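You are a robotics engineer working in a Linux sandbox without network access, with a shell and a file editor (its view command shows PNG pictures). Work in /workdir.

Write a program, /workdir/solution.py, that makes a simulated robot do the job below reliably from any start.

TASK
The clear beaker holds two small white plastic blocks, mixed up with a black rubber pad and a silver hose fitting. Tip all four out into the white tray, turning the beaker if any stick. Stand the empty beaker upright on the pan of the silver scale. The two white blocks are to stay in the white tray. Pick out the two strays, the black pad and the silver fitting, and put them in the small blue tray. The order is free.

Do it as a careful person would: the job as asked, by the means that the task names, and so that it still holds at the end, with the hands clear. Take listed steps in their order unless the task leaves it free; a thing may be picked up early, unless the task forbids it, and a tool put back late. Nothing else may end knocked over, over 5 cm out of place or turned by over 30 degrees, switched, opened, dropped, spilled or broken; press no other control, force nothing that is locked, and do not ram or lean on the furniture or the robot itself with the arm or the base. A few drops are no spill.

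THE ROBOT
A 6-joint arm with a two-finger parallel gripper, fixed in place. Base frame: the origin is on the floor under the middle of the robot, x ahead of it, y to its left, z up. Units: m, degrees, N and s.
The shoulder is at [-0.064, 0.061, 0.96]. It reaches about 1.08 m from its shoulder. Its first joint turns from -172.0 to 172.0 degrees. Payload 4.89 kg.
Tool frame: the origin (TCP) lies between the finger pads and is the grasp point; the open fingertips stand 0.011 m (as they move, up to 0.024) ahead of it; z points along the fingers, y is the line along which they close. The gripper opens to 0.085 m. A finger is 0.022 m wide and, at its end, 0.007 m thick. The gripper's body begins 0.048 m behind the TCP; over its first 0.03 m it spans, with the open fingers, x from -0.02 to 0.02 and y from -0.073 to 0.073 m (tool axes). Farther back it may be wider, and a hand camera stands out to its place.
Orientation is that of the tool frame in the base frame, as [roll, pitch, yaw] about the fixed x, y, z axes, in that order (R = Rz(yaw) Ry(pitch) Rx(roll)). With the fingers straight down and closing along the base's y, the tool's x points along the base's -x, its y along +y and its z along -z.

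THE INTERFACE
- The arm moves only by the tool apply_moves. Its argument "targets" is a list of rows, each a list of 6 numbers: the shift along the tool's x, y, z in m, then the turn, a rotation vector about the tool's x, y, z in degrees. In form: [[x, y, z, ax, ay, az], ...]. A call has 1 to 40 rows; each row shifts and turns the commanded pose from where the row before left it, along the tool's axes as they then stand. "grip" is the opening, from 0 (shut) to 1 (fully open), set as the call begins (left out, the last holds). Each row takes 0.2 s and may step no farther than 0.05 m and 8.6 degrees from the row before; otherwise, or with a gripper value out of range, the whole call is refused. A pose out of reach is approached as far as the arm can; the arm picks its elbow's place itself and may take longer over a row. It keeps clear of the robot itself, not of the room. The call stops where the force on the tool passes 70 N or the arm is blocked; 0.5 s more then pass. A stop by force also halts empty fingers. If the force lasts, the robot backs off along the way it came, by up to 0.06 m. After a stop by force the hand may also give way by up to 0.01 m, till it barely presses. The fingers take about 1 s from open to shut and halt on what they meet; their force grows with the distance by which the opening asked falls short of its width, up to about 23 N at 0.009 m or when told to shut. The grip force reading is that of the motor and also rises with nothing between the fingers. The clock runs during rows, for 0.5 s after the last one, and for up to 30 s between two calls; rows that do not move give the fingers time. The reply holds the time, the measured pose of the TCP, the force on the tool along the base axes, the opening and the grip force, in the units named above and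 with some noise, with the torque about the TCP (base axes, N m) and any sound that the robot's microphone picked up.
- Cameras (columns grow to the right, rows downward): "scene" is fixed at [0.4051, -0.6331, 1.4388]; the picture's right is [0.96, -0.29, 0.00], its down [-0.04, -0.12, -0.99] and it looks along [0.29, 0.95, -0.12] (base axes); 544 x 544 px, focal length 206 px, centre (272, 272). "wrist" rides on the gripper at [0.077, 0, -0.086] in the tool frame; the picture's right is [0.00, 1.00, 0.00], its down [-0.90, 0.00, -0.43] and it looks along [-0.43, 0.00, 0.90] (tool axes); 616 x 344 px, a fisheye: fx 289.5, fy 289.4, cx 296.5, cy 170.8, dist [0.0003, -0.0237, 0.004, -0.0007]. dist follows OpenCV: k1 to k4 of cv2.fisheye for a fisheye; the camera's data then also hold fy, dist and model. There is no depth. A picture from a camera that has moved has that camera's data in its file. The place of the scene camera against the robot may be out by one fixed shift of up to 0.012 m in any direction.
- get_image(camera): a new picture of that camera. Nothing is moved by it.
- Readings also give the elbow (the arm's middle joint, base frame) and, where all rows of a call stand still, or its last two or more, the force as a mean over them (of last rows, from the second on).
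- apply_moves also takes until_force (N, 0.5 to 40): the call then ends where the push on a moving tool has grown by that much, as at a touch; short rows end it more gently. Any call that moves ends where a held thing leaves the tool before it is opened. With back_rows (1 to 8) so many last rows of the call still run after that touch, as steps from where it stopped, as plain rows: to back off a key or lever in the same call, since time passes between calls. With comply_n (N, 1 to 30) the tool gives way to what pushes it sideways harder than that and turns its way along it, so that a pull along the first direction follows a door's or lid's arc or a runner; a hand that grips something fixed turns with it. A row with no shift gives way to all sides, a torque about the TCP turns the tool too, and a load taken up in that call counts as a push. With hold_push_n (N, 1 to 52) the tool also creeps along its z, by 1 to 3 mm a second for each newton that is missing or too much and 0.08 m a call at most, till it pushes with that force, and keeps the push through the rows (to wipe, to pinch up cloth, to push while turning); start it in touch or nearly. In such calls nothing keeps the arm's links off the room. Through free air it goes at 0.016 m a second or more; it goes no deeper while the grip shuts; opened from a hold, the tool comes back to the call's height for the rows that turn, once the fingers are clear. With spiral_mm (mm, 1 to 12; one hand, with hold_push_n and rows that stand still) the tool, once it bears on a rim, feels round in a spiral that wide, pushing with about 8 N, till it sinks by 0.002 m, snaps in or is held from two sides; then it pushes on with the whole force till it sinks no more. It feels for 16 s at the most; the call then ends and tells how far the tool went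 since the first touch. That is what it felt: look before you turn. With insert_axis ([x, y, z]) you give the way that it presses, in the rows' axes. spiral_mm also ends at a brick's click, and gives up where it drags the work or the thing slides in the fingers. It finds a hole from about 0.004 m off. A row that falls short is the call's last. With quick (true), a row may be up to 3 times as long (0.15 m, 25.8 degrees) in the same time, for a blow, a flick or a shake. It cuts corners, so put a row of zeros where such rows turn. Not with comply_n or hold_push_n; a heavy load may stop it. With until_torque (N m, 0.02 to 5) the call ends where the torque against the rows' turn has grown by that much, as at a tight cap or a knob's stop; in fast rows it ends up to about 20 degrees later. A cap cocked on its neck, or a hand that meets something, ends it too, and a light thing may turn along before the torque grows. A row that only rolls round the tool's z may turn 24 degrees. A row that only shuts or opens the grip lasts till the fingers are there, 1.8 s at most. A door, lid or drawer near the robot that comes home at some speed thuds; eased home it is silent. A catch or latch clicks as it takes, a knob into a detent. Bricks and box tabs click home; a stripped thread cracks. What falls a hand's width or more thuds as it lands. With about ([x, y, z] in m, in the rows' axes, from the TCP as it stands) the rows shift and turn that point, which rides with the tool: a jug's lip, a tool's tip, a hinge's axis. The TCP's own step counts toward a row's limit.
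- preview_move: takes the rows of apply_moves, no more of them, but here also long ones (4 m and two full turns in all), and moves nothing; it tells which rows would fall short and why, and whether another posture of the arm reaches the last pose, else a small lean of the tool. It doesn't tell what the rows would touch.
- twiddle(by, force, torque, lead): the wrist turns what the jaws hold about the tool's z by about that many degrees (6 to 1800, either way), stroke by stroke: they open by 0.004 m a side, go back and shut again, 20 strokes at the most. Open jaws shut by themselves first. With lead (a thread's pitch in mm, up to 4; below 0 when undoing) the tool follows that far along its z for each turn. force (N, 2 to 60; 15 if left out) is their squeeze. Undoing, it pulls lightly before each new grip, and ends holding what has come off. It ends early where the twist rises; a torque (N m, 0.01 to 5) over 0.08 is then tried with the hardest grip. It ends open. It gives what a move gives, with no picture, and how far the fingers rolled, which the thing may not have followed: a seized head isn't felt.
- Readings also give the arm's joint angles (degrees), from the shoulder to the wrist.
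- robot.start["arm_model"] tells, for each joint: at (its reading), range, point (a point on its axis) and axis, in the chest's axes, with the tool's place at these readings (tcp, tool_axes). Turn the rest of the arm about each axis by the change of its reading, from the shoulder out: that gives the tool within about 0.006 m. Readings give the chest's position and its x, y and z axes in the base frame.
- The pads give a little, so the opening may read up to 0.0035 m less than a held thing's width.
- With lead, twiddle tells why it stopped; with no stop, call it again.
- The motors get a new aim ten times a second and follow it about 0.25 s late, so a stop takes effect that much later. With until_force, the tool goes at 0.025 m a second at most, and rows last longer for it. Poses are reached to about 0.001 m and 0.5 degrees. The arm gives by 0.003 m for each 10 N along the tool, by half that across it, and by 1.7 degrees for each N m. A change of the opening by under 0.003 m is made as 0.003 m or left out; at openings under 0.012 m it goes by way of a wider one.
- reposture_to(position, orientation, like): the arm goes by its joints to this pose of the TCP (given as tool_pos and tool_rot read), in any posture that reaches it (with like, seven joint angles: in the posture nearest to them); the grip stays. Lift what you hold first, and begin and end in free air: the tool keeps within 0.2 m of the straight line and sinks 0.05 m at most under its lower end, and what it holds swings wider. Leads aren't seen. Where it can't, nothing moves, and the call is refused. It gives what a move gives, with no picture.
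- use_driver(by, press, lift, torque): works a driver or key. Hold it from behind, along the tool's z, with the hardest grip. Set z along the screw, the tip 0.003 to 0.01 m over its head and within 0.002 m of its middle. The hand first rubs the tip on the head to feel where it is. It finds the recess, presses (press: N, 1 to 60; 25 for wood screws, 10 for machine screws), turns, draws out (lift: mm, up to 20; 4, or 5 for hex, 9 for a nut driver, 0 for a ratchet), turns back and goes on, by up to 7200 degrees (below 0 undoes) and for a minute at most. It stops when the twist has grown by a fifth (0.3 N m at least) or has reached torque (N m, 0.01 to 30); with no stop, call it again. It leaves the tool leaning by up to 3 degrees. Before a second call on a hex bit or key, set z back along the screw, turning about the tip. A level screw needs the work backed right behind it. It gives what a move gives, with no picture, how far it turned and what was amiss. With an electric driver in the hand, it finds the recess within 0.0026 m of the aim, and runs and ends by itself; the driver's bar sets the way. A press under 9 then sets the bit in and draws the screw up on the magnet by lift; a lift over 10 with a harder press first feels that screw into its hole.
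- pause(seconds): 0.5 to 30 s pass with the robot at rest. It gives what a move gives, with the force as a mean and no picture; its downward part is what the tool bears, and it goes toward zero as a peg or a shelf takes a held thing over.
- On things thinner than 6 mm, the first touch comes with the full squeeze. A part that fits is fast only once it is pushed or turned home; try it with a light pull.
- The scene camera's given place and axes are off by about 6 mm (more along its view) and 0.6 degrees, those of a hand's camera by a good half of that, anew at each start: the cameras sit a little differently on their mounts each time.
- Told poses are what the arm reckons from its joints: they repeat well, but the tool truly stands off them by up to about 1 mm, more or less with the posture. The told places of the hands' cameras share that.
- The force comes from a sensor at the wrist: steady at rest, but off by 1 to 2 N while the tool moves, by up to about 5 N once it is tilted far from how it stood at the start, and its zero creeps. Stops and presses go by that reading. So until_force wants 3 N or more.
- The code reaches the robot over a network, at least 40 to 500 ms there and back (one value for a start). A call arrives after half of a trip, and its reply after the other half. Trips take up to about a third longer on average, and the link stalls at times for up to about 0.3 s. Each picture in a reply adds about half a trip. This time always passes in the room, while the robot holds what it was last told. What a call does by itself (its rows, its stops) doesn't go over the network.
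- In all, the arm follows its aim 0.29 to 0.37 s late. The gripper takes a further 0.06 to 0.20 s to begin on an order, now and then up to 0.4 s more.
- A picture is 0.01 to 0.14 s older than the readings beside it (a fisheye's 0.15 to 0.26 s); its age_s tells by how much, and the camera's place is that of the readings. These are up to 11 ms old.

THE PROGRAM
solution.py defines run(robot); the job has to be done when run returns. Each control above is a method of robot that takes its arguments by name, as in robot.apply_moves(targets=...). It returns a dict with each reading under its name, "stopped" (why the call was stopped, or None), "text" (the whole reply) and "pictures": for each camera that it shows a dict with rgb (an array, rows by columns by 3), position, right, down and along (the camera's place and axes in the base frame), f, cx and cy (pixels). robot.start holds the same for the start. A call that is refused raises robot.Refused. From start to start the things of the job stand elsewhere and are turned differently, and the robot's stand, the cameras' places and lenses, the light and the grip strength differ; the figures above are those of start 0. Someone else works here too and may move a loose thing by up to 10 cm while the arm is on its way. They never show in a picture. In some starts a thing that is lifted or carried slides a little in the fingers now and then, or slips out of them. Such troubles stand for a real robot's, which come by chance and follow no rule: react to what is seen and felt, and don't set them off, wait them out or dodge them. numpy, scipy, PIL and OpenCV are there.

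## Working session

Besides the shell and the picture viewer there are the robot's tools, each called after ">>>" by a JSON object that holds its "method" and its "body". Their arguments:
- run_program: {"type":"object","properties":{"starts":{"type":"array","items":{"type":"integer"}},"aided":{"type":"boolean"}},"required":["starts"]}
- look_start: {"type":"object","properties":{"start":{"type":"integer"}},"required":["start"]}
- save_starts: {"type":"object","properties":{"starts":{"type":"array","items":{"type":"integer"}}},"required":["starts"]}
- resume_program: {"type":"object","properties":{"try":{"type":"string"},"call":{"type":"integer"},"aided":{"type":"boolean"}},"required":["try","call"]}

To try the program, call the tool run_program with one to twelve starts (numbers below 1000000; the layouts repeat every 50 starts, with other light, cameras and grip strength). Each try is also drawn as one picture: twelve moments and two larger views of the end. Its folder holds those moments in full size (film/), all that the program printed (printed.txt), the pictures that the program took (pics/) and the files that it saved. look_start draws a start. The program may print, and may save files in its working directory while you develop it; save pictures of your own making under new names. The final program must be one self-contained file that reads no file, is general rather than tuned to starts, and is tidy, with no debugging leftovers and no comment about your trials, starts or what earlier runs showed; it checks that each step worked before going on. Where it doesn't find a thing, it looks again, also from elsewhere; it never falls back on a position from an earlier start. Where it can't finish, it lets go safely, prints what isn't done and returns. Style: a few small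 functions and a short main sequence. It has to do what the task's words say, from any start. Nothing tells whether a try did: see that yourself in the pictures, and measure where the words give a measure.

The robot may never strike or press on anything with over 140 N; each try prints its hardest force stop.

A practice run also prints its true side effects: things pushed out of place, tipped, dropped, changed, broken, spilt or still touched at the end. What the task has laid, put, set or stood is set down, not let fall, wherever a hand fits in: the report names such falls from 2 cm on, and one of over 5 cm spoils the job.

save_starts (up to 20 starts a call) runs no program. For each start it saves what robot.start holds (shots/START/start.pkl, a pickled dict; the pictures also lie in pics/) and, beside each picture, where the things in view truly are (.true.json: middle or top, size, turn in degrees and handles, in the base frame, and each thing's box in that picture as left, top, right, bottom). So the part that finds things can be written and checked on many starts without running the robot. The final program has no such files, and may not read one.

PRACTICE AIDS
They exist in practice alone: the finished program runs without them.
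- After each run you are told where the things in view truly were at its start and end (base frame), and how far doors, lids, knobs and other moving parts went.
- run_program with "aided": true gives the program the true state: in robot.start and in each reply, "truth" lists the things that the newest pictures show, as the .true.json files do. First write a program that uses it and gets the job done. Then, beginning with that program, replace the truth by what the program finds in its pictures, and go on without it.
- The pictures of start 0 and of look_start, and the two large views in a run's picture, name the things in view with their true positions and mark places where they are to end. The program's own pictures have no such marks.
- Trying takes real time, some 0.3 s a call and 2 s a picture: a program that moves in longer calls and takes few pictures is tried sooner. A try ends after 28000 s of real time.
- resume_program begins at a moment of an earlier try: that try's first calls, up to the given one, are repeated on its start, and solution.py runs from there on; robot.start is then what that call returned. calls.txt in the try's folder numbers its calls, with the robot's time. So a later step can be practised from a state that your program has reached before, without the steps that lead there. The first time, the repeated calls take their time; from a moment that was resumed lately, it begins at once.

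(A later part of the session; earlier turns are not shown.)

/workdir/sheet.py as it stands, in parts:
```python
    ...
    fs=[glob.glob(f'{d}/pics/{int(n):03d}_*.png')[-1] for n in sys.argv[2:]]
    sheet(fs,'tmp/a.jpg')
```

>>> {"method": "run_program", "body": {"starts": [0,2,3,4,13,16,20,22], "aided": true}}

```text
start 0: the program ran to its end; ended at 80 s after 55 calls; force stops 0; side effects: none; picture: runs/006_start0/film.png
truly, at the start (base frame, m): lab beaker middle [0.37, 0.375, 0.847], turned 14.0 degrees; weighing tray middle [0.636, 0.187, 0.817], turned -90.0 degrees; bench scale pan top [0.528, 0.57, 0.818], turned -45.0 degrees; weighing tray top [0.636, 0.187, 0.804], turned -90.0 degrees; spacer tray middle [0.871, -0.007, 0.807], turned -43.0 degrees; parts bin middle [-0.092, 0.785, 1.093], turned 135.0 degrees
truly, at the end (base frame, m): lab beaker middle [0.528, 0.57, 0.865], turned 39.0 degrees; weighing tray middle [0.636, 0.186, 0.817], turned -90.0 degrees; bench scale pan top [0.528, 0.57, 0.818], turned -45.0 degrees; weighing tray top [0.636, 0.186, 0.804], turned -90.0 degrees; spacer tray middle [0.871, -0.007, 0.807], turned -43.0 degrees; start button middle [0.925, 0.143, 0.86], slid to -0.0 (shut 0.0, open 0.004); reset button middle [0.884, 0.184, 0.86], slid to -0.0 (shut 0.0, open 0.004); plug-in relay middle [1.061, 0.007, 0.81], turned 135.0 degrees; emergency stop button middle [0.965, 0.194, 0.878], slid to 0.0 (shut 0.0, open 0.008); relay tray middle [1.089, 0.0, 0.809], turned 135.0 degrees; plug-in relay middle [1.117, -0.007, 0.81], turned 135.0 degrees; mode dial middle [0.849, 0.255, 0.864], turned to 0.0 degrees (shut 0.0, open 120.0); tester power switch middle [0.8, 0.303, 0.864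], turned to 60.0 degrees (shut 0.0, open 60.0); empty-socket board middle [1.209, -0.12, 0.81], turned 135.0 degrees; rework tray middle [1.252, -0.163, 0.811], turned 135.0 degrees
truly, parts that move: bench scale tare button slides from 0 (shut) to 2 (open) mm: -0 at the start, -0 to -0 on the way, -0 at the end; tester power switch turns from 0 (shut) to 60 (open) degrees: 60 at the start, 60 to 60 on the way, 60 at the end; mode dial turns from 0 (shut) to 120 (open) degrees: 0 at the start, 0 to 0 on the way, 0 at the end; emergency stop button slides from 0 (shut) to 8 (open) mm: 0 at the start, 0 to 0 on the way, 0 at the end; print button slides from 0 (shut) to 4 (open) mm: -0 at the start, -0 to -0 on the way, -0 at the end; printer switch turns from 0 (shut) to 60 (open) degrees: 60 at the start, 60 to 60 on the way, 60 at the end; reset button slides from 0 (shut) to 4 (open) mm: -0 at the start, -0 to -0 on the way, -0 at the end; start button slides from 0 (shut) to 4 (open) mm: -0 at the start, -0 to -0 on the way, -0 at the end
width 0.0701 22.7 beaker [0.37  0.375 0.847] r 0.49 d -40.0
  inhand lift [ 0.  0. -1.] tilt 0 w 0.0701
  inhand 55 [ 1. -1. -1.] tilt 55 w 0.0701
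  inhand 100 [ 1. -0. -1.] tilt 100 w 0.0701
  inhand 135 [ 1.  0. -1.] tilt 135 w 0.0701
  inhand back [ 1.  0. -1.] tilt 55 w 0.0701
  inhand scale [-0.  0. -1.] tilt 56 w 0.0701
  inhand low [ 0.  0. -1.] tilt 0 w 0.0701
STOP stopped in row 7: the force on the tool changed by as much as was asked; the commanded pose now lies on the row's line, as far along as the tool got
touch 0.0001
beaker off pan centre [0.    0.    0.047]
    guide block [ 43. -37.] 0.809 0 along e 41
    guide block [-15.  -2.] 0.809 180 along e -15
    spare clamp pad [ 47. -17.] 0.809 102 along e 46
    hose fitting [  8. -13.] 0.811 90 along e 7

start 2: the program ran to its end; ended at 89 s after 55 calls; force stops 0; side effects: none; picture: runs/006_start2/film.png
truly, at the start (base frame, m): lab beaker middle [0.506, 0.361, 0.847], turned -36.0 degrees; weighing tray middle [0.818, 0.132, 0.817], turned 53.0 degrees; bench scale pan top [0.561, 0.603, 0.818], turned -45.0 degrees; weighing tray top [0.818, 0.132, 0.804], turned 53.0 degrees; spacer tray middle [0.892, -0.072, 0.807], turned -164.0 degrees
truly, at the end (base frame, m): weighing tray middle [0.818, 0.132, 0.817], turned 54.0 degrees; guide block middle [0.799, 0.124, 0.813], turned 23.0 degrees; weighing tray top [0.818, 0.132, 0.804], turned 54.0 degrees; guide block middle [0.821, 0.066, 0.809], turned 50.0 degrees; spare clamp pad middle [0.834, 0.129, 0.809], turned 153.0 degrees; spacer tray middle [0.892, -0.072, 0.807], turned -164.0 degrees; hose fitting middle [0.762, 0.131, 0.811], turned -19.0 degrees; start button middle [0.96, 0.178, 0.86], slid to -0.0 (shut 0.0, open 0.004); relay tray middle [1.124, 0.035, 0.809], turned 135.0 degrees; reset button middle [0.919, 0.219, 0.86], slid to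 -0.0 (shut 0.0, open 0.004); emergency stop button middle [1.001, 0.23, 0.878], slid to 0.0 (shut 0.0, open 0.008); empty-socket board middle [1.245, -0.085, 0.81], turned 135.0 degrees; rework tray middle [1.287, -0.127, 0.811], turned 135.0 degrees
truly, parts that move: bench scale tare button slides from 0 (shut) to 2 (open) mm: -0 at the start, -0 to -0 on the way, -0 at the end; printer switch turns from 0 (shut) to 60 (open) degrees: 60 at the start, 60 to 60 on the way, 60 at the end; print button slides from 0 (shut) to 4 (open) mm: -0 at the start, -0 to -0 on the way, -0 at the end; tester power switch turns from 0 (shut) to 60 (open) degrees: 60 at the start, 60 to 60 on the way, 60 at the end; mode dial turns from 0 (shut) to 120 (open) degrees: 0 at the start, 0 to 0 on the way, 0 at the end; reset button slides from 0 (shut) to 4 (open) mm: -0 at the start, -0 to -0 on the way, -0 at the end; start button slides from 0 (shut) to 4 (open) mm: -0 at the start, -0 to -0 on the way, -0 at the end; emergency stop button slides from 0 (shut) to 8 (open) mm: 0 at the start, 0 to 0 on the way, 0 at the end
width 0.0699 29.8 beaker [0.506 0.361 0.847] r 0.57 d -15.0
  inhand lift [-1.  1. -1.] tilt 0 w 0.0699
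  inhand 55 [-0.  2. -0.] tilt 55 w 0.0699
  inhand 100 [-1.  2. -1.] tilt 100 w 0.0699
  inhand 135 [-1.  1. -1.] tilt 135 w 0.0699
  inhand back [-1.  2. -1.] tilt 53 w 0.0699
  inhand scale [-1.  1. -1.] tilt 53 w 0.0699
  inhand low [-1.  2. -1.] tilt 3 w 0.0695
STOP stopped in row 7: the force on the tool changed by as much as was asked; the commanded pose now lies on the row's line, as far along as the tool got
touch 0.0008
beaker off pan centre [-0.001  0.     0.047]
    guide block [-18.  11.] 0.813 90 along e 10
    guide block [-52. -41.] 0.809 180 along e 65
    spare clamp pad [  7. -15.] 0.809 102 along e 2
    hose fitting [-34.  45.] 0.811 90 along e 6

start 3: the program ran to its end; ended at 103 s after 55 calls; force stops 0; side effects: none; picture: runs/006_start3/film.png
truly, at the start (base frame, m): lab beaker middle [0.52, 0.187, 0.847], turned -81.0 degrees; weighing tray middle [0.759, 0.005, 0.817], turned 34.0 degrees; bench scale pan top [0.578, 0.479, 0.818], turned -45.0 degrees; guide block middle [0.513, 0.197, 0.809], turned -81.0 degrees; weighing tray top [0.759, 0.005, 0.804], turned 34.0 degrees; guide block middle [0.537, 0.192, 0.809], turned -81.0 degrees; spare clamp pad middle [0.539, 0.175, 0.819], turned -81.0 degrees; spacer tray middle [1.022, -0.301, 0.807], turned -131.0 degrees; hose fitting middle [0.514, 0.172, 0.815], turned -81.0 degrees; bench scale tare button middle [0.544, 0.367, 0.819], slid to -0.0 (shut 0.0, open 0.002); printer switch middle [0.779, 0.375, 0.895], turned to 60.0 degrees (shut 0.0, open 60.0); print button middle [0.814, 0.329, 0.89], slid to -0.0 (shut 0.0, open 0.004); bench scale middle [0.566, 0.467, 0.809], turned -45.0 degrees; tester power switch middle [0.871, 0.232, 0.864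], turned to 60.0 degrees (shut 0.0, open 60.0)
truly, at the end (base frame, m): weighing tray middle [0.759, 0.005, 0.817], turned 34.0 degrees; weighing tray top [0.759, 0.005, 0.804], turned 34.0 degrees; spacer tray middle [1.022, -0.301, 0.807], turned -131.0 degrees; plug-in relay middle [1.131, -0.064, 0.81], turned 135.0 degrees; relay tray middle [1.16, -0.071, 0.809], turned 135.0 degrees; plug-in relay middle [1.188, -0.078, 0.81], turned 135.0 degrees; empty-socket board middle [1.28, -0.191, 0.81], turned 135.0 degrees; rework tray middle [1.322, -0.233, 0.811], turned 135.0 degrees; empty-socket board middle [1.365, -0.276, 0.81], turned 133.0 degrees
truly, parts that move: bench scale tare button slides from 0 (shut) to 2 (open) mm: -0 at the start, -0 to -0 on the way, -0 at the end; printer switch turns from 0 (shut) to 60 (open) degrees: 60 at the start, 60 to 60 on the way, 60 at the end; print button slides from 0 (shut) to 4 (open) mm: -0 at the start, -0 to -0 on the way, -0 at the end; tester power switch turns from 0 (shut) to 60 (open) degrees: 60 at the start, 60 to 60 on the way, 60 at the end; mode dial turns from 0 (shut) to 120 (open) degrees: 0 at the start, 0 to 0 on the way, 0 at the end; emergency stop button slides from 0 (shut) to 8 (open) mm: 0 at the start, 0 to 0 on the way, 0 at the end; reset button slides from 0 (shut) to 4 (open) mm: -0 at the start, -0 to -0 on the way, -0 at the end; start button slides from 0 (shut) to 4 (open) mm: -0 at the start, -0 to -0 on the way, -0 at the end
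width 0.07 24.5 beaker [0.52  0.187 0.847] r 0.5 d -40.0
  inhand lift [-1.  2.  0.] tilt 0 w 0.07
  inhand 55 [-0.  1.  0.] tilt 55 w 0.07
  inhand 100 [-0.  1.  1.] tilt 100 w 0.07
  inhand 135 [-1.  2.  0.] tilt 135 w 0.07
  inhand back [-1.  2.  0.] tilt 55 w 0.07
  inhand scale [-2.  2.  2.] tilt 51 w 0.07
  inhand low [-2.  2.  2.] tilt 4 w 0.07
STOP stopped in row 6: the force on the tool changed by as much as was asked; the commanded pose now lies on the row's line, as far along as the tool got
touch 0.0022
beaker off pan centre [0.002 0.003 0.047]
    guide block [-61. -36.] 0.812 90 along e 70
    guide block [-49. -46.] 0.813 90 along e 68
    spare clamp pad [-24. -36.] 0.819 0 along e 42
    hose fitting [-53.   1.] 0.811 90 along e 39

start 4: the program ran to its end; ended at 92 s after 55 calls; force stops 0; side effects: none; picture: runs/006_start4/film.png
truly, at the start (base frame, m): lab beaker middle [0.47, 0.183, 0.847], turned -36.0 degrees; weighing tray middle [0.841, -0.131, 0.817], turned 98.0 degrees; bench scale pan top [0.655, 0.516, 0.818], turned -45.0 degrees; weighing tray top [0.841, -0.131, 0.804], turned 98.0 degrees; spacer tray middle [0.993, -0.327, 0.807], turned -27.0 degrees
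truly, at the end (base frame, m): lab beaker middle [0.655, 0.516, 0.865], turned 16.0 degrees; weighing tray middle [0.841, -0.131, 0.817], turned 98.0 degrees; weighing tray top [0.841, -0.131, 0.804], turned 98.0 degrees; guide block middle [0.84, -0.159, 0.812], turned -170.0 degrees; spare clamp pad middle [0.828, -0.192, 0.819], turned 79.0 degrees; spacer tray middle [0.993, -0.327, 0.807], turned -27.0 degrees; hose fitting middle [0.819, -0.174, 0.815], turned 105.0 degrees; plug-in relay middle [1.096, -0.028, 0.81], turned 135.0 degrees; relay tray middle [1.124, -0.035, 0.809], turned 135.0 degrees; plug-in relay middle [1.153, -0.042, 0.81], turned 135.0 degrees; empty-socket board middle [1.245, -0.156, 0.81], turned 135.0 degrees; rework tray middle [1.287, -0.198, 0.811], turned 135.0 degrees; empty-socket board middle [1.329, -0.24, 0.81], turned 133.0 degrees
truly, parts that move: bench scale tare button slides from 0 (shut) to 2 (open) mm: -0 at the start, -0 to -0 on the way, -0 at the end; printer switch turns from 0 (shut) to 60 (open) degrees: 60 at the start, 60 to 60 on the way, 60 at the end; print button slides from 0 (shut) to 4 (open) mm: -0 at the start, -0 to -0 on the way, -0 at the end; tester power switch turns from 0 (shut) to 60 (open) degrees: 60 at the start, 60 to 60 on the way, 60 at the end; mode dial turns from 0 (shut) to 120 (open) degrees: 0 at the start, 0 to 0 on the way, 0 at the end; emergency stop button slides from 0 (shut) to 8 (open) mm: 0 at the start, 0 to 0 on the way, 0 at the end; start button slides from 0 (shut) to 4 (open) mm: -0 at the start, -0 to -0 on the way, -0 at the end; reset button slides from 0 (shut) to 4 (open) mm: -0 at the start, -0 to -0 on the way, -0 at the end
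width 0.0692 39.1 beaker [0.47  0.183 0.847] r 0.45 d -50.0
  inhand lift [-0. -0. -0.] tilt 0 w 0.0692
  inhand 55 [-0.  0. -1.] tilt 55 w 0.0692
  inhand 100 [-0.  1. -1.] tilt 100 w 0.0692
  inhand 135 [ 0.  1. -2.] tilt 135 w 0.0692
  inhand back [-1.  0. -1.] tilt 55 w 0.0692
  inhand scale [-1. -0. -1.] tilt 55 w 0.0692
  inhand low [-1.  0. -1.] tilt 0 w 0.0692
STOP stopped in row 7: the force on the tool changed by as much as was asked; the commanded pose now lies on the row's line, as far along as the tool got
touch -0.0004
beaker off pan centre [0.    0.    0.047]
    guide block [34. 24.] 0.809 0 along e -16
    guide block [-28.   5.] 0.812 90 along e 26
    spare clamp pad [-59.  21.] 0.819 0 along e 61
    hose fitting [-40.  28.] 0.815 0 along e 48

start 13: the program ran to its end; ended at 76 s after 55 calls; force stops 0; side effects: none; picture: runs/006_start13/film.png
truly, at the start (base frame, m): lab beaker middle [0.749, 0.028, 0.847], turned -120.0 degrees; weighing tray middle [0.822, 0.143, 0.817], turned -39.0 degrees; bench scale pan top [0.655, 0.586, 0.818], turned -45.0 degrees; weighing tray top [0.822, 0.143, 0.804], turned -39.0 degrees; spacer tray middle [1.061, -0.229, 0.807], turned -114.0 degrees; bench scale tare button middle [0.621, 0.474, 0.819], slid to -0.0 (shut 0.0, open 0.002); printer switch middle [0.743, 0.482, 0.895], turned to 60.0 degrees (shut 0.0, open 60.0); tester power switch middle [0.836, 0.338, 0.864], turned to 60.0 degrees (shut 0.0, open 60.0); mode dial middle [0.884, 0.29, 0.864], turned to 0.0 degrees (shut 0.0, open 120.0)
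truly, at the end (base frame, m): lab beaker middle [0.656, 0.587, 0.865], turned -76.0 degrees; weighing tray middle [0.822, 0.143, 0.817], turned -38.0 degrees; spacer tray middle [1.061, -0.229, 0.807], turned -114.0 degrees; plug-in relay middle [1.096, 0.042, 0.81], turned 135.0 degrees; relay tray middle [1.124, 0.035, 0.809], turned 135.0 degrees; plug-in relay middle [1.153, 0.028, 0.81], turned 135.0 degrees; empty-socket board middle [1.245, -0.085, 0.81], turned 135.0 degrees; rework tray middle [1.287, -0.127, 0.811], turned 135.0 degrees; empty-socket board middle [1.329, -0.17, 0.81], turned 133.0 degrees
truly, parts that move: bench scale tare button slides from 0 (shut) to 2 (open) mm: -0 at the start, -0 to -0 on the way, -0 at the end; printer switch turns from 0 (shut) to 60 (open) degrees: 60 at the start, 60 to 60 on the way, 60 at the end; tester power switch turns from 0 (shut) to 60 (open) degrees: 60 at the start, 60 to 60 on the way, 60 at the end; mode dial turns from 0 (shut) to 120 (open) degrees: 0 at the start, 0 to 0 on the way, 0 at the end; start button slides from 0 (shut) to 4 (open) mm: -0 at the start, -0 to -0 on the way, -0 at the end; emergency stop button slides from 0 (shut) to 8 (open) mm: 0 at the start, 0 to 0 on the way, 0 at the end; print button slides from 0 (shut) to 4 (open) mm: -0 at the start, -0 to -0 on the way, -0 at the end; reset button slides from 0 (shut) to 4 (open) mm: -0 at the start, -0 to -0 on the way, -0 at the end
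width 0.0703 39.3 beaker [0.749 0.028 0.847] r 0.69 d -15.0
  inhand lift [-1.  0. -1.] tilt 1 w 0.0703
  inhand 55 [-1.  1. -1.] tilt 55 w 0.0703
  inhand 100 [-1.  1. -1.] tilt 100 w 0.0703
  inhand 135 [-0.  1. -1.] tilt 135 w 0.0703
  inhand back [-3.  2.  0.] tilt 51 w 0.0703
  inhand scale [-2.  1.  0.] tilt 51 w 0.0703
  inhand low [-3.  0.  0.] tilt 4 w 0.0703
STOP stopped in row 6: the force on the tool changed by as much as was asked; the commanded pose now lies on the row's line, as far along as the tool got
touch 0.0006
beaker off pan centre [0.001 0.001 0.047]
    guide block [ 53. -12.] 0.809 180 along e 39
    guide block [ -4. -46.] 0.813 90 along e 36
    spare clamp pad [ 37. -20.] 0.814 77 along e 38
    hose fitting [ 29. -44.] 0.811 90 along e 53

start 16: the program ran to its end; ended at 92 s after 57 calls; force stops 0; side effects: weigh tray was pushed out of place; picture: runs/006_start16/film.png
truly, at the start (base frame, m): lab beaker middle [0.588, 0.085, 0.847], turned 123.0 degrees; weighing tray middle [0.548, -0.296, 0.817], turned 68.0 degrees; bench scale pan top [0.828, 0.335, 0.818], turned -90.0 degrees; weighing tray top [0.548, -0.296, 0.804], turned 68.0 degrees; spacer tray middle [0.528, -0.543, 0.807], turned 84.0 degrees
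truly, at the end (base frame, m): lab beaker middle [0.831, 0.334, 0.865], turned 143.0 degrees; weighing tray middle [0.542, -0.368, 0.817], turned 88.0 degrees; guide block middle [0.554, -0.423, 0.812], turned -35.0 degrees; weighing tray top [0.542, -0.368, 0.804], turned 88.0 degrees; guide block middle [0.559, -0.382, 0.812], turned -19.0 degrees; spare clamp pad middle [0.512, -0.325, 0.809], turned -76.0 degrees; spacer tray middle [0.528, -0.543, 0.807], turned 84.0 degrees; hose fitting middle [0.501, -0.411, 0.811], turned -33.0 degrees; empty-socket board middle [0.77, -0.59, 0.81], turned 90.0 degrees; rework tray middle [0.77, -0.65, 0.811], turned 90.0 degrees; plug-in relay middle [0.755, -0.395, 0.81], turned 90.0 degrees; relay tray middle [0.77, -0.42, 0.809], turned 90.0 degrees; plug-in relay middle [0.785, -0.445, 0.81], turned 90.0 degrees; empty-socket board middle [0.77, -0.71, 0.81], turned 88.0 degrees
truly, parts that move: start button slides from 0 (shut) to 4 (open) mm: -0 at the start, -0 to -0 on the way, -0 at the end; reset button slides from 0 (shut) to 4 (open) mm: -0 at the start, -0 to -0 on the way, -0 at the end; tester power switch turns from 0 (shut) to 60 (open) degrees: 60 at the start, 60 to 60 on the way, 60 at the end; mode dial turns from 0 (shut) to 120 (open) degrees: 0 at the start, 0 to 0 on the way, 0 at the end; print button slides from 0 (shut) to 4 (open) mm: -0 at the start, -0 to -0 on the way, -0 at the end; printer switch turns from 0 (shut) to 60 (open) degrees: 60 at the start, 60 to 60 on the way, 60 at the end; bench scale tare button slides from 0 (shut) to 2 (open) mm: -0 at the start, -0 to -0 on the way, -0 at the end; emergency stop button slides from 0 (shut) to 8 (open) mm: 0 at the start, 0 to 0 on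 the way, 0 at the end
width 0.0697 33.6 beaker [0.588 0.085 0.847] r 0.53 d -30.0
  inhand lift [34.  0. 26.] tilt 1 w 0.0683
MOVED weighing tray [ 0.548 -0.296  0.817] 68.0 -> [ 0.542 -0.368  0.817] 88.0 seen at tray_held
  inhand 55 [36. -1. 25.] tilt 56 w 0.0683
  inhand 55 [36. -1. 25.] tilt 55 w 0.0683
  inhand 100 [36. -1. 26.] tilt 100 w 0.0683
  inhand 135 [36. -0. 26.] tilt 135 w 0.0683
  inhand back [35. -1. 26.] tilt 54 w 0.0683
  inhand scale [35. -0. 26.] tilt 55 w 0.0683
  inhand low [28. -1. 20.] tilt 0 w 0.0683
STOP stopped in row 3: the force on the tool changed by as much as was asked; the commanded pose now lies on the row's line, as far along as the tool got
touch 0.0323
beaker off pan centre [ 0.003 -0.001  0.047]
    guide block [-55. -14.] 0.812 90 along e 24
    guide block [-13. -17.] 0.812 90 along e -5
    spare clamp pad [42. 31.] 0.809 102 along e -3
    hose fitting [-44.  39.] 0.811 90 along e 59

start 20: the program ran to its end; ended at 80 s after 55 calls; force stops 0; side effects: none; picture: runs/006_start20/film.png
truly, at the start (base frame, m): lab beaker middle [0.309, 0.28, 0.847], turned 110.0 degrees; weighing tray middle [0.797, 0.019, 0.817], turned -140.0 degrees; bench scale pan top [0.489, 0.532, 0.818], turned -45.0 degrees; guide block middle [0.318, 0.271, 0.809], turned 110.0 degrees; weighing tray top [0.797, 0.019, 0.804], turned -140.0 degrees; guide block middle [0.294, 0.272, 0.809], turned 110.0 degrees; spare clamp pad middle [0.288, 0.288, 0.819], turned 110.0 degrees; spacer tray middle [0.722, -0.125, 0.807], turned -163.0 degrees; hose fitting middle [0.312, 0.295, 0.815], turned 110.0 degrees; bench scale tare button middle [0.455, 0.419, 0.819], slid to -0.0 (shut 0.0, open 0.002); print button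 middle [0.708, 0.364, 0.89], slid to -0.0 (shut 0.0, open 0.004); tester power switch middle [0.765, 0.267, 0.864], turned to 60.0 degrees (shut 0.0, open 60.0)
truly, at the end (base frame, m): lab beaker middle [0.49, 0.531, 0.865], turned 162.0 degrees; weighing tray middle [0.797, 0.019, 0.817], turned -140.0 degrees; bench scale pan top [0.489, 0.532, 0.818], turned -45.0 degrees; guide block middle [0.738, 0.024, 0.809], turned 81.0 degrees; weighing tray top [0.797, 0.019, 0.804], turned -140.0 degrees; guide block middle [0.767, 0.0, 0.809], turned 10.0 degrees; spacer tray middle [0.722, -0.125, 0.807], turned -163.0 degrees; hose fitting middle [0.801, 0.026, 0.811], turned 153.0 degrees; start button middle [0.89, 0.107, 0.86], slid to -0.0 (shut 0.0, open 0.004); reset button middle [0.849, 0.148, 0.86], slid to -0.0 (shut 0.0, open 0.004); emergency stop button middle [0.93, 0.159, 0.878], slid to 0.0 (shut 0.0, open 0.008); relay tray middle [1.054, -0.035, 0.809], turned 135.0 degrees
truly, parts that move: bench scale tare button slides from 0 (shut) to 2 (open) mm: -0 at the start, -0 to -0 on the way, -0 at the end; print button slides from 0 (shut) to 4 (open) mm: -0 at the start, -0 to -0 on the way, -0 at the end; tester power switch turns from 0 (shut) to 60 (open) degrees: 60 at the start, 60 to 60 on the way, 60 at the end; printer switch turns from 0 (shut) to 60 (open) degrees: 60 at the start, 60 to 60 on the way, 60 at the end; emergency stop button slides from 0 (shut) to 8 (open) mm: 0 at the start, 0 to 0 on the way, 0 at the end; reset button slides from 0 (shut) to 4 (open) mm: -0 at the start, -0 to -0 on the way, -0 at the end; start button slides from 0 (shut) to 4 (open) mm: -0 at the start, -0 to -0 on the way, -0 at the end; mode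 dial turns from 0 (shut) to 120 (open) degrees: 0 at the start, 0 to 0 on the way, 0 at the end
width 0.0697 24.5 beaker [0.309 0.28  0.847] r 0.37 d -65.0
  inhand lift [-1. -1. -1.] tilt 1 w 0.0697
  inhand 55 [-1. -1. -0.] tilt 55 w 0.0697
  inhand 100 [-1. -2. -0.] tilt 100 w 0.0697
  inhand 135 [-1. -2.  0.] tilt 135 w 0.0697
  inhand back [-0. -2. -0.] tilt 55 w 0.0697
  inhand scale [-1. -1. -0.] tilt 55 w 0.0697
  inhand low [-1. -1. -0.] tilt 0 w 0.0697
STOP stopped in row 7: the force on the tool changed by as much as was asked; the commanded pose now lies on the row's line, as far along as the tool got
touch -0.0004
beaker off pan centre [ 0.001 -0.001  0.047]
    guide block [ 42. -42.] 0.809 180 along e 9
    guide block [35. -5.] 0.809 0 along e 25
    spare clamp pad [52.  2.] 0.809 102 along e 43
    hose fitting [-8. -3.] 0.811 90 along e -8

start 22: the program ran to its end; ended at 87 s after 55 calls; force stops 0; side effects: none; picture: runs/006_start22/film.png
truly, at the start (base frame, m): lab beaker middle [0.383, -0.302, 0.847], turned 101.0 degrees; weighing tray middle [0.209, -0.562, 0.817], turned -163.0 degrees; bench scale pan top [0.832, -0.339, 0.818], turned -135.0 degrees; weighing tray top [0.209, -0.562, 0.804], turned -163.0 degrees; spacer tray middle [0.086, -0.811, 0.807], turned 125.0 degrees; hose fitting middle [0.388, -0.287, 0.815], turned 101.0 degrees; reset button middle [0.431, -0.636, 0.86], slid to -0.0 (shut 0.0, open 0.004); mode dial middle [0.502, -0.601, 0.864], turned to 0.0 degrees (shut 0.0, open 120.0); tester power switch middle [0.55, -0.553, 0.864], turned to 60.0 degrees (shut 0.0, open 60.0); start button middle [0.39, -0.677, 0.86], slid to -0.0 (shut 0.0, open 0.004); emergency stop button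 middle [0.442, -0.718, 0.878], slid to 0.0 (shut 0.0, open 0.008); print button middle [0.647, -0.496, 0.89], slid to -0.0 (shut 0.0, open 0.004); printer switch middle [0.694, -0.46, 0.895], turned to 60.0 degrees (shut 0.0, open 60.0)
truly, at the end (base frame, m): lab beaker middle [0.832, -0.339, 0.865], turned 156.0 degrees; weighing tray middle [0.208, -0.562, 0.817], turned -163.0 degrees; bench scale pan top [0.832, -0.339, 0.818], turned -135.0 degrees; guide block middle [0.149, -0.553, 0.814], turned 150.0 degrees; weighing tray top [0.208, -0.562, 0.804], turned -163.0 degrees; spacer tray middle [0.086, -0.811, 0.807], turned 125.0 degrees; hose fitting middle [0.172, -0.614, 0.811], turned -24.0 degrees; empty-socket board middle [0.127, -0.962, 0.81], turned 45.0 degrees; plug-in relay middle [0.24, -0.87, 0.81], turned 45.0 degrees; relay tray middle [0.247, -0.841, 0.809], turned 45.0 degrees; plug-in relay middle [0.255, -0.813, 0.81], turned 45.0 degrees; rework tray middle [0.085, -1.004, 0.811], turned 45.0 degrees; empty-socket board middle [0.042, -1.047, 0.81], turned 43.0 degrees; start button middle [0.39, -0.677, 0.86], slid to -0.0 (shut 0.0, open 0.004); emergency stop button middle [0.442, -0.718, 0.878], slid to 0.0 (shut 0.0, open 0.008); plug-in relay middle [0.244, -1.155, 0.919], turned 45.0 degrees
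truly, parts that move: reset button slides from 0 (shut) to 4 (open) mm: -0 at the start, -0 to -0 on the way, -0 at the end; mode dial turns from 0 (shut) to 120 (open) degrees: 0 at the start, 0 to 0 on the way, 0 at the end; tester power switch turns from 0 (shut) to 60 (open) degrees: 60 at the start, 60 to 60 on the way, 60 at the end; start button slides from 0 (shut) to 4 (open) mm: -0 at the start, -0 to -0 on the way, -0 at the end; emergency stop button slides from 0 (shut) to 8 (open) mm: 0 at the start, 0 to 0 on the way, 0 at the end; print button slides from 0 (shut) to 4 (open) mm: -0 at the start, -0 to -0 on the way, -0 at the end; printer switch turns from 0 (shut) to 60 (open) degrees: 60 at the start, 60 to 60 on the way, 60 at the end; bench scale tare button slides from 0 (shut) to 2 (open) mm: -0 at the start, -0 to -0 on the way, -0 at the end
width 0.068 34.1 beaker [ 0.383 -0.302  0.847] r 0.44 d -50.0
  inhand lift [-1.  1. -1.] tilt 0 w 0.068
  inhand 55 [-1.  1. -0.] tilt 55 w 0.068
  inhand 100 [-0.  0. -0.] tilt 100 w 0.068
  inhand 135 [-0.  0. -0.] tilt 135 w 0.068
  inhand back [-0.  1. -0.] tilt 131 w 0.068
  inhand scale [-1. -0.  0.] tilt 55 w 0.068
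  inhand low [-0.  1.  0.] tilt 0 w 0.068
STOP stopped in row 7: the force on the tool changed by as much as was asked; the commanded pose now lies on the row's line, as far along as the tool got
touch -0.0003
beaker off pan centre [0.    0.    0.047]
    guide block [ 54. -26.] 0.814 116 along e 59
    guide block [57.  2.] 0.809 180 along e 54
    spare clamp pad [4. 9.] 0.809 102 along e 1
    hose fitting [50. 39.] 0.811 90 along e 36
```

```bash
cd /workdir; for d in $(ls -d runs/* | tail -8); do echo $d $(ls $d); grep -v '^$' $d/printed.txt | cut -c1-170; done
```

```text
runs/006_start0 calls.txt film film.png log.pkl pics printed.txt solution.py
width 0.0701 22.7 beaker [0.37  0.375 0.847] r 0.49 d -40.0
  inhand lift [ 0.  0. -1.] tilt 0 w 0.0701
  inhand 55 [ 1. -1. -1.] tilt 55 w 0.0701
  inhand 100 [ 1. -0. -1.] tilt 100 w 0.0701
  inhand 135 [ 1.  0. -1.] tilt 135 w 0.0701
  inhand back [ 1.  0. -1.] tilt 55 w 0.0701
  inhand scale [-0.  0. -1.] tilt 56 w 0.0701
  inhand low [ 0.  0. -1.] tilt 0 w 0.0701
STOP stopped in row 7: the force on the tool changed by as much as was asked; the commanded pose now lies on the row's line, as far along as the tool got
touch 0.0001
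beaker off pan centre [0.    0.    0.047]
    guide block [ 43. -37.] 0.809 0 along e 41
    guide block [-15.  -2.] 0.809 180 along e -15
    spare clamp pad [ 47. -17.] 0.809 102 along e 46
    hose fitting [  8. -13.] 0.811 90 along e 7
runs/006_start13 calls.txt film film.png log.pkl pics printed.txt solution.py
width 0.0703 39.3 beaker [0.749 0.028 0.847] r 0.69 d -15.0
  inhand lift [-1.  0. -1.] tilt 1 w 0.0703
  inhand 55 [-1.  1. -1.] tilt 55 w 0.0703
  inhand 100 [-1.  1. -1.] tilt 100 w 0.0703
  inhand 135 [-0.  1. -1.] tilt 135 w 0.0703
  inhand back [-3.  2.  0.] tilt 51 w 0.0703
  inhand scale [-2.  1.  0.] tilt 51 w 0.0703
  inhand low [-3.  0.  0.] tilt 4 w 0.0703
STOP stopped in row 6: the force on the tool changed by as much as was asked; the commanded pose now lies on the row's line, as far along as the tool got
touch 0.0006
beaker off pan centre [0.001 0.001 0.047]
    guide block [ 53. -12.] 0.809 180 along e 39
    guide block [ -4. -46.] 0.813 90 along e 36
    spare clamp pad [ 37. -20.] 0.814 77 along e 38
    hose fitting [ 29. -44.] 0.811 90 along e 53
runs/006_start16 calls.txt film film.png log.pkl pics printed.txt solution.py
width 0.0697 33.6 beaker [0.588 0.085 0.847] r 0.53 d -30.0
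  inhand lift [34.  0. 26.] tilt 1 w 0.0683
MOVED weighing tray [ 0.548 -0.296  0.817] 68.0 -> [ 0.542 -0.368  0.817] 88.0 seen at tray_held
  inhand 55 [36. -1. 25.] tilt 56 w 0.0683
  inhand 55 [36. -1. 25.] tilt 55 w 0.0683
  inhand 100 [36. -1. 26.] tilt 100 w 0.0683
  inhand 135 [36. -0. 26.] tilt 135 w 0.0683
  inhand back [35. -1. 26.] tilt 54 w 0.0683
  inhand scale [35. -0. 26.] tilt 55 w 0.0683
  inhand low [28. -1. 20.] tilt 0 w 0.0683
STOP stopped in row 3: the force on the tool changed by as much as was asked; the commanded pose now lies on the row's line, as far along as the tool got
touch 0.0323
beaker off pan centre [ 0.003 -0.001  0.047]
    guide block [-55. -14.] 0.812 90 along e 24
    guide block [-13. -17.] 0.812 90 along e -5
    spare clamp pad [42. 31.] 0.809 102 along e -3
    hose fitting [-44.  39.] 0.811 90 along e 59
runs/006_start2 calls.txt film film.png log.pkl pics printed.txt solution.py
width 0.0699 29.8 beaker [0.506 0.361 0.847] r 0.57 d -15.0
  inhand lift [-1.  1. -1.] tilt 0 w 0.0699
  inhand 55 [-0.  2. -0.] tilt 55 w 0.0699
  inhand 100 [-1.  2. -1.] tilt 100 w 0.0699
  inhand 135 [-1.  1. -1.] tilt 135 w 0.0699
  inhand back [-1.  2. -1.] tilt 53 w 0.0699
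  inhand scale [-1.  1. -1.] tilt 53 w 0.0699
  inhand low [-1.  2. -1.] tilt 3 w 0.0695
STOP stopped in row 7: the force on the tool changed by as much as was asked; the commanded pose now lies on the row's line, as far along as the tool got
touch 0.0008
beaker off pan centre [-0.001  0.     0.047]
    guide block [-18.  11.] 0.813 90 along e 10
    guide block [-52. -41.] 0.809 180 along e 65
    spare clamp pad [  7. -15.] 0.809 102 along e 2
    hose fitting [-34.  45.] 0.811 90 along e 6
runs/006_start20 calls.txt film film.png log.pkl pics printed.txt solution.py
width 0.0697 24.5 beaker [0.309 0.28  0.847] r 0.37 d -65.0
  inhand lift [-1. -1. -1.] tilt 1 w 0.0697
  inhand 55 [-1. -1. -0.] tilt 55 w 0.0697
  inhand 100 [-1. -2. -0.] tilt 100 w 0.0697
  inhand 135 [-1. -2.  0.] tilt 135 w 0.0697
  inhand back [-0. -2. -0.] tilt 55 w 0.0697
  inhand scale [-1. -1. -0.] tilt 55 w 0.0697
  inhand low [-1. -1. -0.] tilt 0 w 0.0697
STOP stopped in row 7: the force on the tool changed by as much as was asked; the commanded pose now lies on the row's line, as far along as the tool got
touch -0.0004
beaker off pan centre [ 0.001 -0.001  0.047]
    guide block [ 42. -42.] 0.809 180 along e 9
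    guide block [35. -5.] 0.809 0 along e 25
    spare clamp pad [52.  2.] 0.809 102 along e 43
    hose fitting [-8. -3.] 0.811 90 along e -8
runs/006_start22 calls.txt film film.png log.pkl pics printed.txt solution.py
width 0.068 34.1 beaker [ 0.383 -0.302  0.847] r 0.44 d -50.0
  inhand lift [-1.  1. -1.] tilt 0 w 0.068
  inhand 55 [-1.  1. -0.] tilt 55 w 0.068
  inhand 100 [-0.  0. -0.] tilt 100 w 0.068
  inhand 135 [-0.  0. -0.] tilt 135 w 0.068
  inhand back [-0.  1. -0.] tilt 131 w 0.068
  inhand scale [-1. -0.  0.] tilt 55 w 0.068
  inhand low [-0.  1.  0.] tilt 0 w 0.068
STOP stopped in row 7: the force on the tool changed by as much as was asked; the commanded pose now lies on the row's line, as far along as the tool got
touch -0.0003
beaker off pan centre [0.    0.    0.047]
    guide block [ 54. -26.] 0.814 116 along e 59
    guide block [57.  2.] 0.809 180 along e 54
    spare clamp pad [4. 9.] 0.809 102 along e 1
    hose fitting [50. 39.] 0.811 90 along e 36
runs/006_start3 calls.txt film film.png log.pkl pics printed.txt solution.py
width 0.07 24.5 beaker [0.52  0.187 0.847] r 0.5 d -40.0
  inhand lift [-1.  2.  0.] tilt 0 w 0.07
  inhand 55 [-0.  1.  0.] tilt 55 w 0.07
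  inhand 100 [-0.  1.  1.] tilt 100 w 0.07
  inhand 135 [-1.  2.  0.] tilt 135 w 0.07
  inhand back [-1.  2.  0.] tilt 55 w 0.07
  inhand scale [-2.  2.  2.] tilt 51 w 0.07
  inhand low [-2.  2.  2.] tilt 4 w 0.07
STOP stopped in row 6: the force on the tool changed by as much as was asked; the commanded pose now lies on the row's line, as far along as the tool got
touch 0.0022
beaker off pan centre [0.002 0.003 0.047]
    guide block [-61. -36.] 0.812 90 along e 70
    guide block [-49. -46.] 0.813 90 along e 68
    spare clamp pad [-24. -36.] 0.819 0 along e 42
    hose fitting [-53.   1.] 0.811 90 along e 39
runs/006_start4 calls.txt film film.png log.pkl pics printed.txt solution.py
width 0.0692 39.1 beaker [0.47  0.183 0.847] r 0.45 d -50.0
  inhand lift [-0. -0. -0.] tilt 0 w 0.0692
  inhand 55 [-0.  0. -1.] tilt 55 w 0.0692
  inhand 100 [-0.  1. -1.] tilt 100 w 0.0692
  inhand 135 [ 0.  1. -2.] tilt 135 w 0.0692
  inhand back [-1.  0. -1.] tilt 55 w 0.0692
  inhand scale [-1. -0. -1.] tilt 55 w 0.0692
  inhand low [-1.  0. -1.] tilt 0 w 0.0692
STOP stopped in row 7: the force on the tool changed by as much as was asked; the commanded pose now lies on the row's line, as far along as the tool got
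touch -0.0004
beaker off pan centre [0.    0.    0.047]
    guide block [34. 24.] 0.809 0 along e -16
    guide block [-28.   5.] 0.812 90 along e 26
    spare clamp pad [-59.  21.] 0.819 0 along e 61
    hose fitting [-40.  28.] 0.815 0 along e 48
```

```bash
cd /workdir
cat > lsheet.py <<'E'
import sys,pickle,glob,cv2,numpy as np
def load(d): return pickle.load(open(d+'/log.pkl','rb'))
def sheet(ims,out='tmp/a.jpg',cols=3,labels=None):
    h=max(i.shape[0] for i in ims);w=max(i.shape[1] for i in ims)
    W=np.zeros((h*((len(ims)+cols-1)//cols),w*cols,3),np.uint8)
    for k,im in enumerate(ims):
        if im.ndim==2: im=np.dstack([im]*3)
        im=np.ascontiguousarray(im.clip(0,255).astype(np.uint8))
        if labels: cv2.putText(im,str(labels[k]),(2,12),0,.45,(255,255,0),1)
        W[h*(k//cols):h*(k//cols)+im.shape[0],w*(k%cols):w*(k%cols)+im.shape[1]]=im
    cv2.imwrite(out,W[...,::-1],[cv2.IMWRITE_JPEG_QUALITY,90])
def pick(d,tag,n=0): return [e for e in load(d) if e['tag']==tag][n]
E
python3 -c "
from lsheet import *
L=[('16','shut'),('16','lift'),('16','tray_held'),('16','pour135'),('0','beaker_lo'),('0','tray_held'),('3','tray_held'),('3','pour100'),('3','scale_held'),('22','scale_held'),('4','beaker_scale'),('13','blue')]
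sheet([pick('runs/006_start'+s,t)['pic']['rgb'][:,60:540] for s,t in L],labels=L,cols=4)
L=[(s,'tray_lo') for s in '0 2 3 4 13 16 20 22'.split()]
sheet([cv2.resize(pick('runs/006_start'+s,t)['pic']['rgb'][:240,150:450],None,fx=1.5,fy=1.5,interpolation=cv2.INTER_CUBIC) for s,t in L],'tmp/b.jpg',labels=L,cols=4)
"
```

```text
(no output)
```

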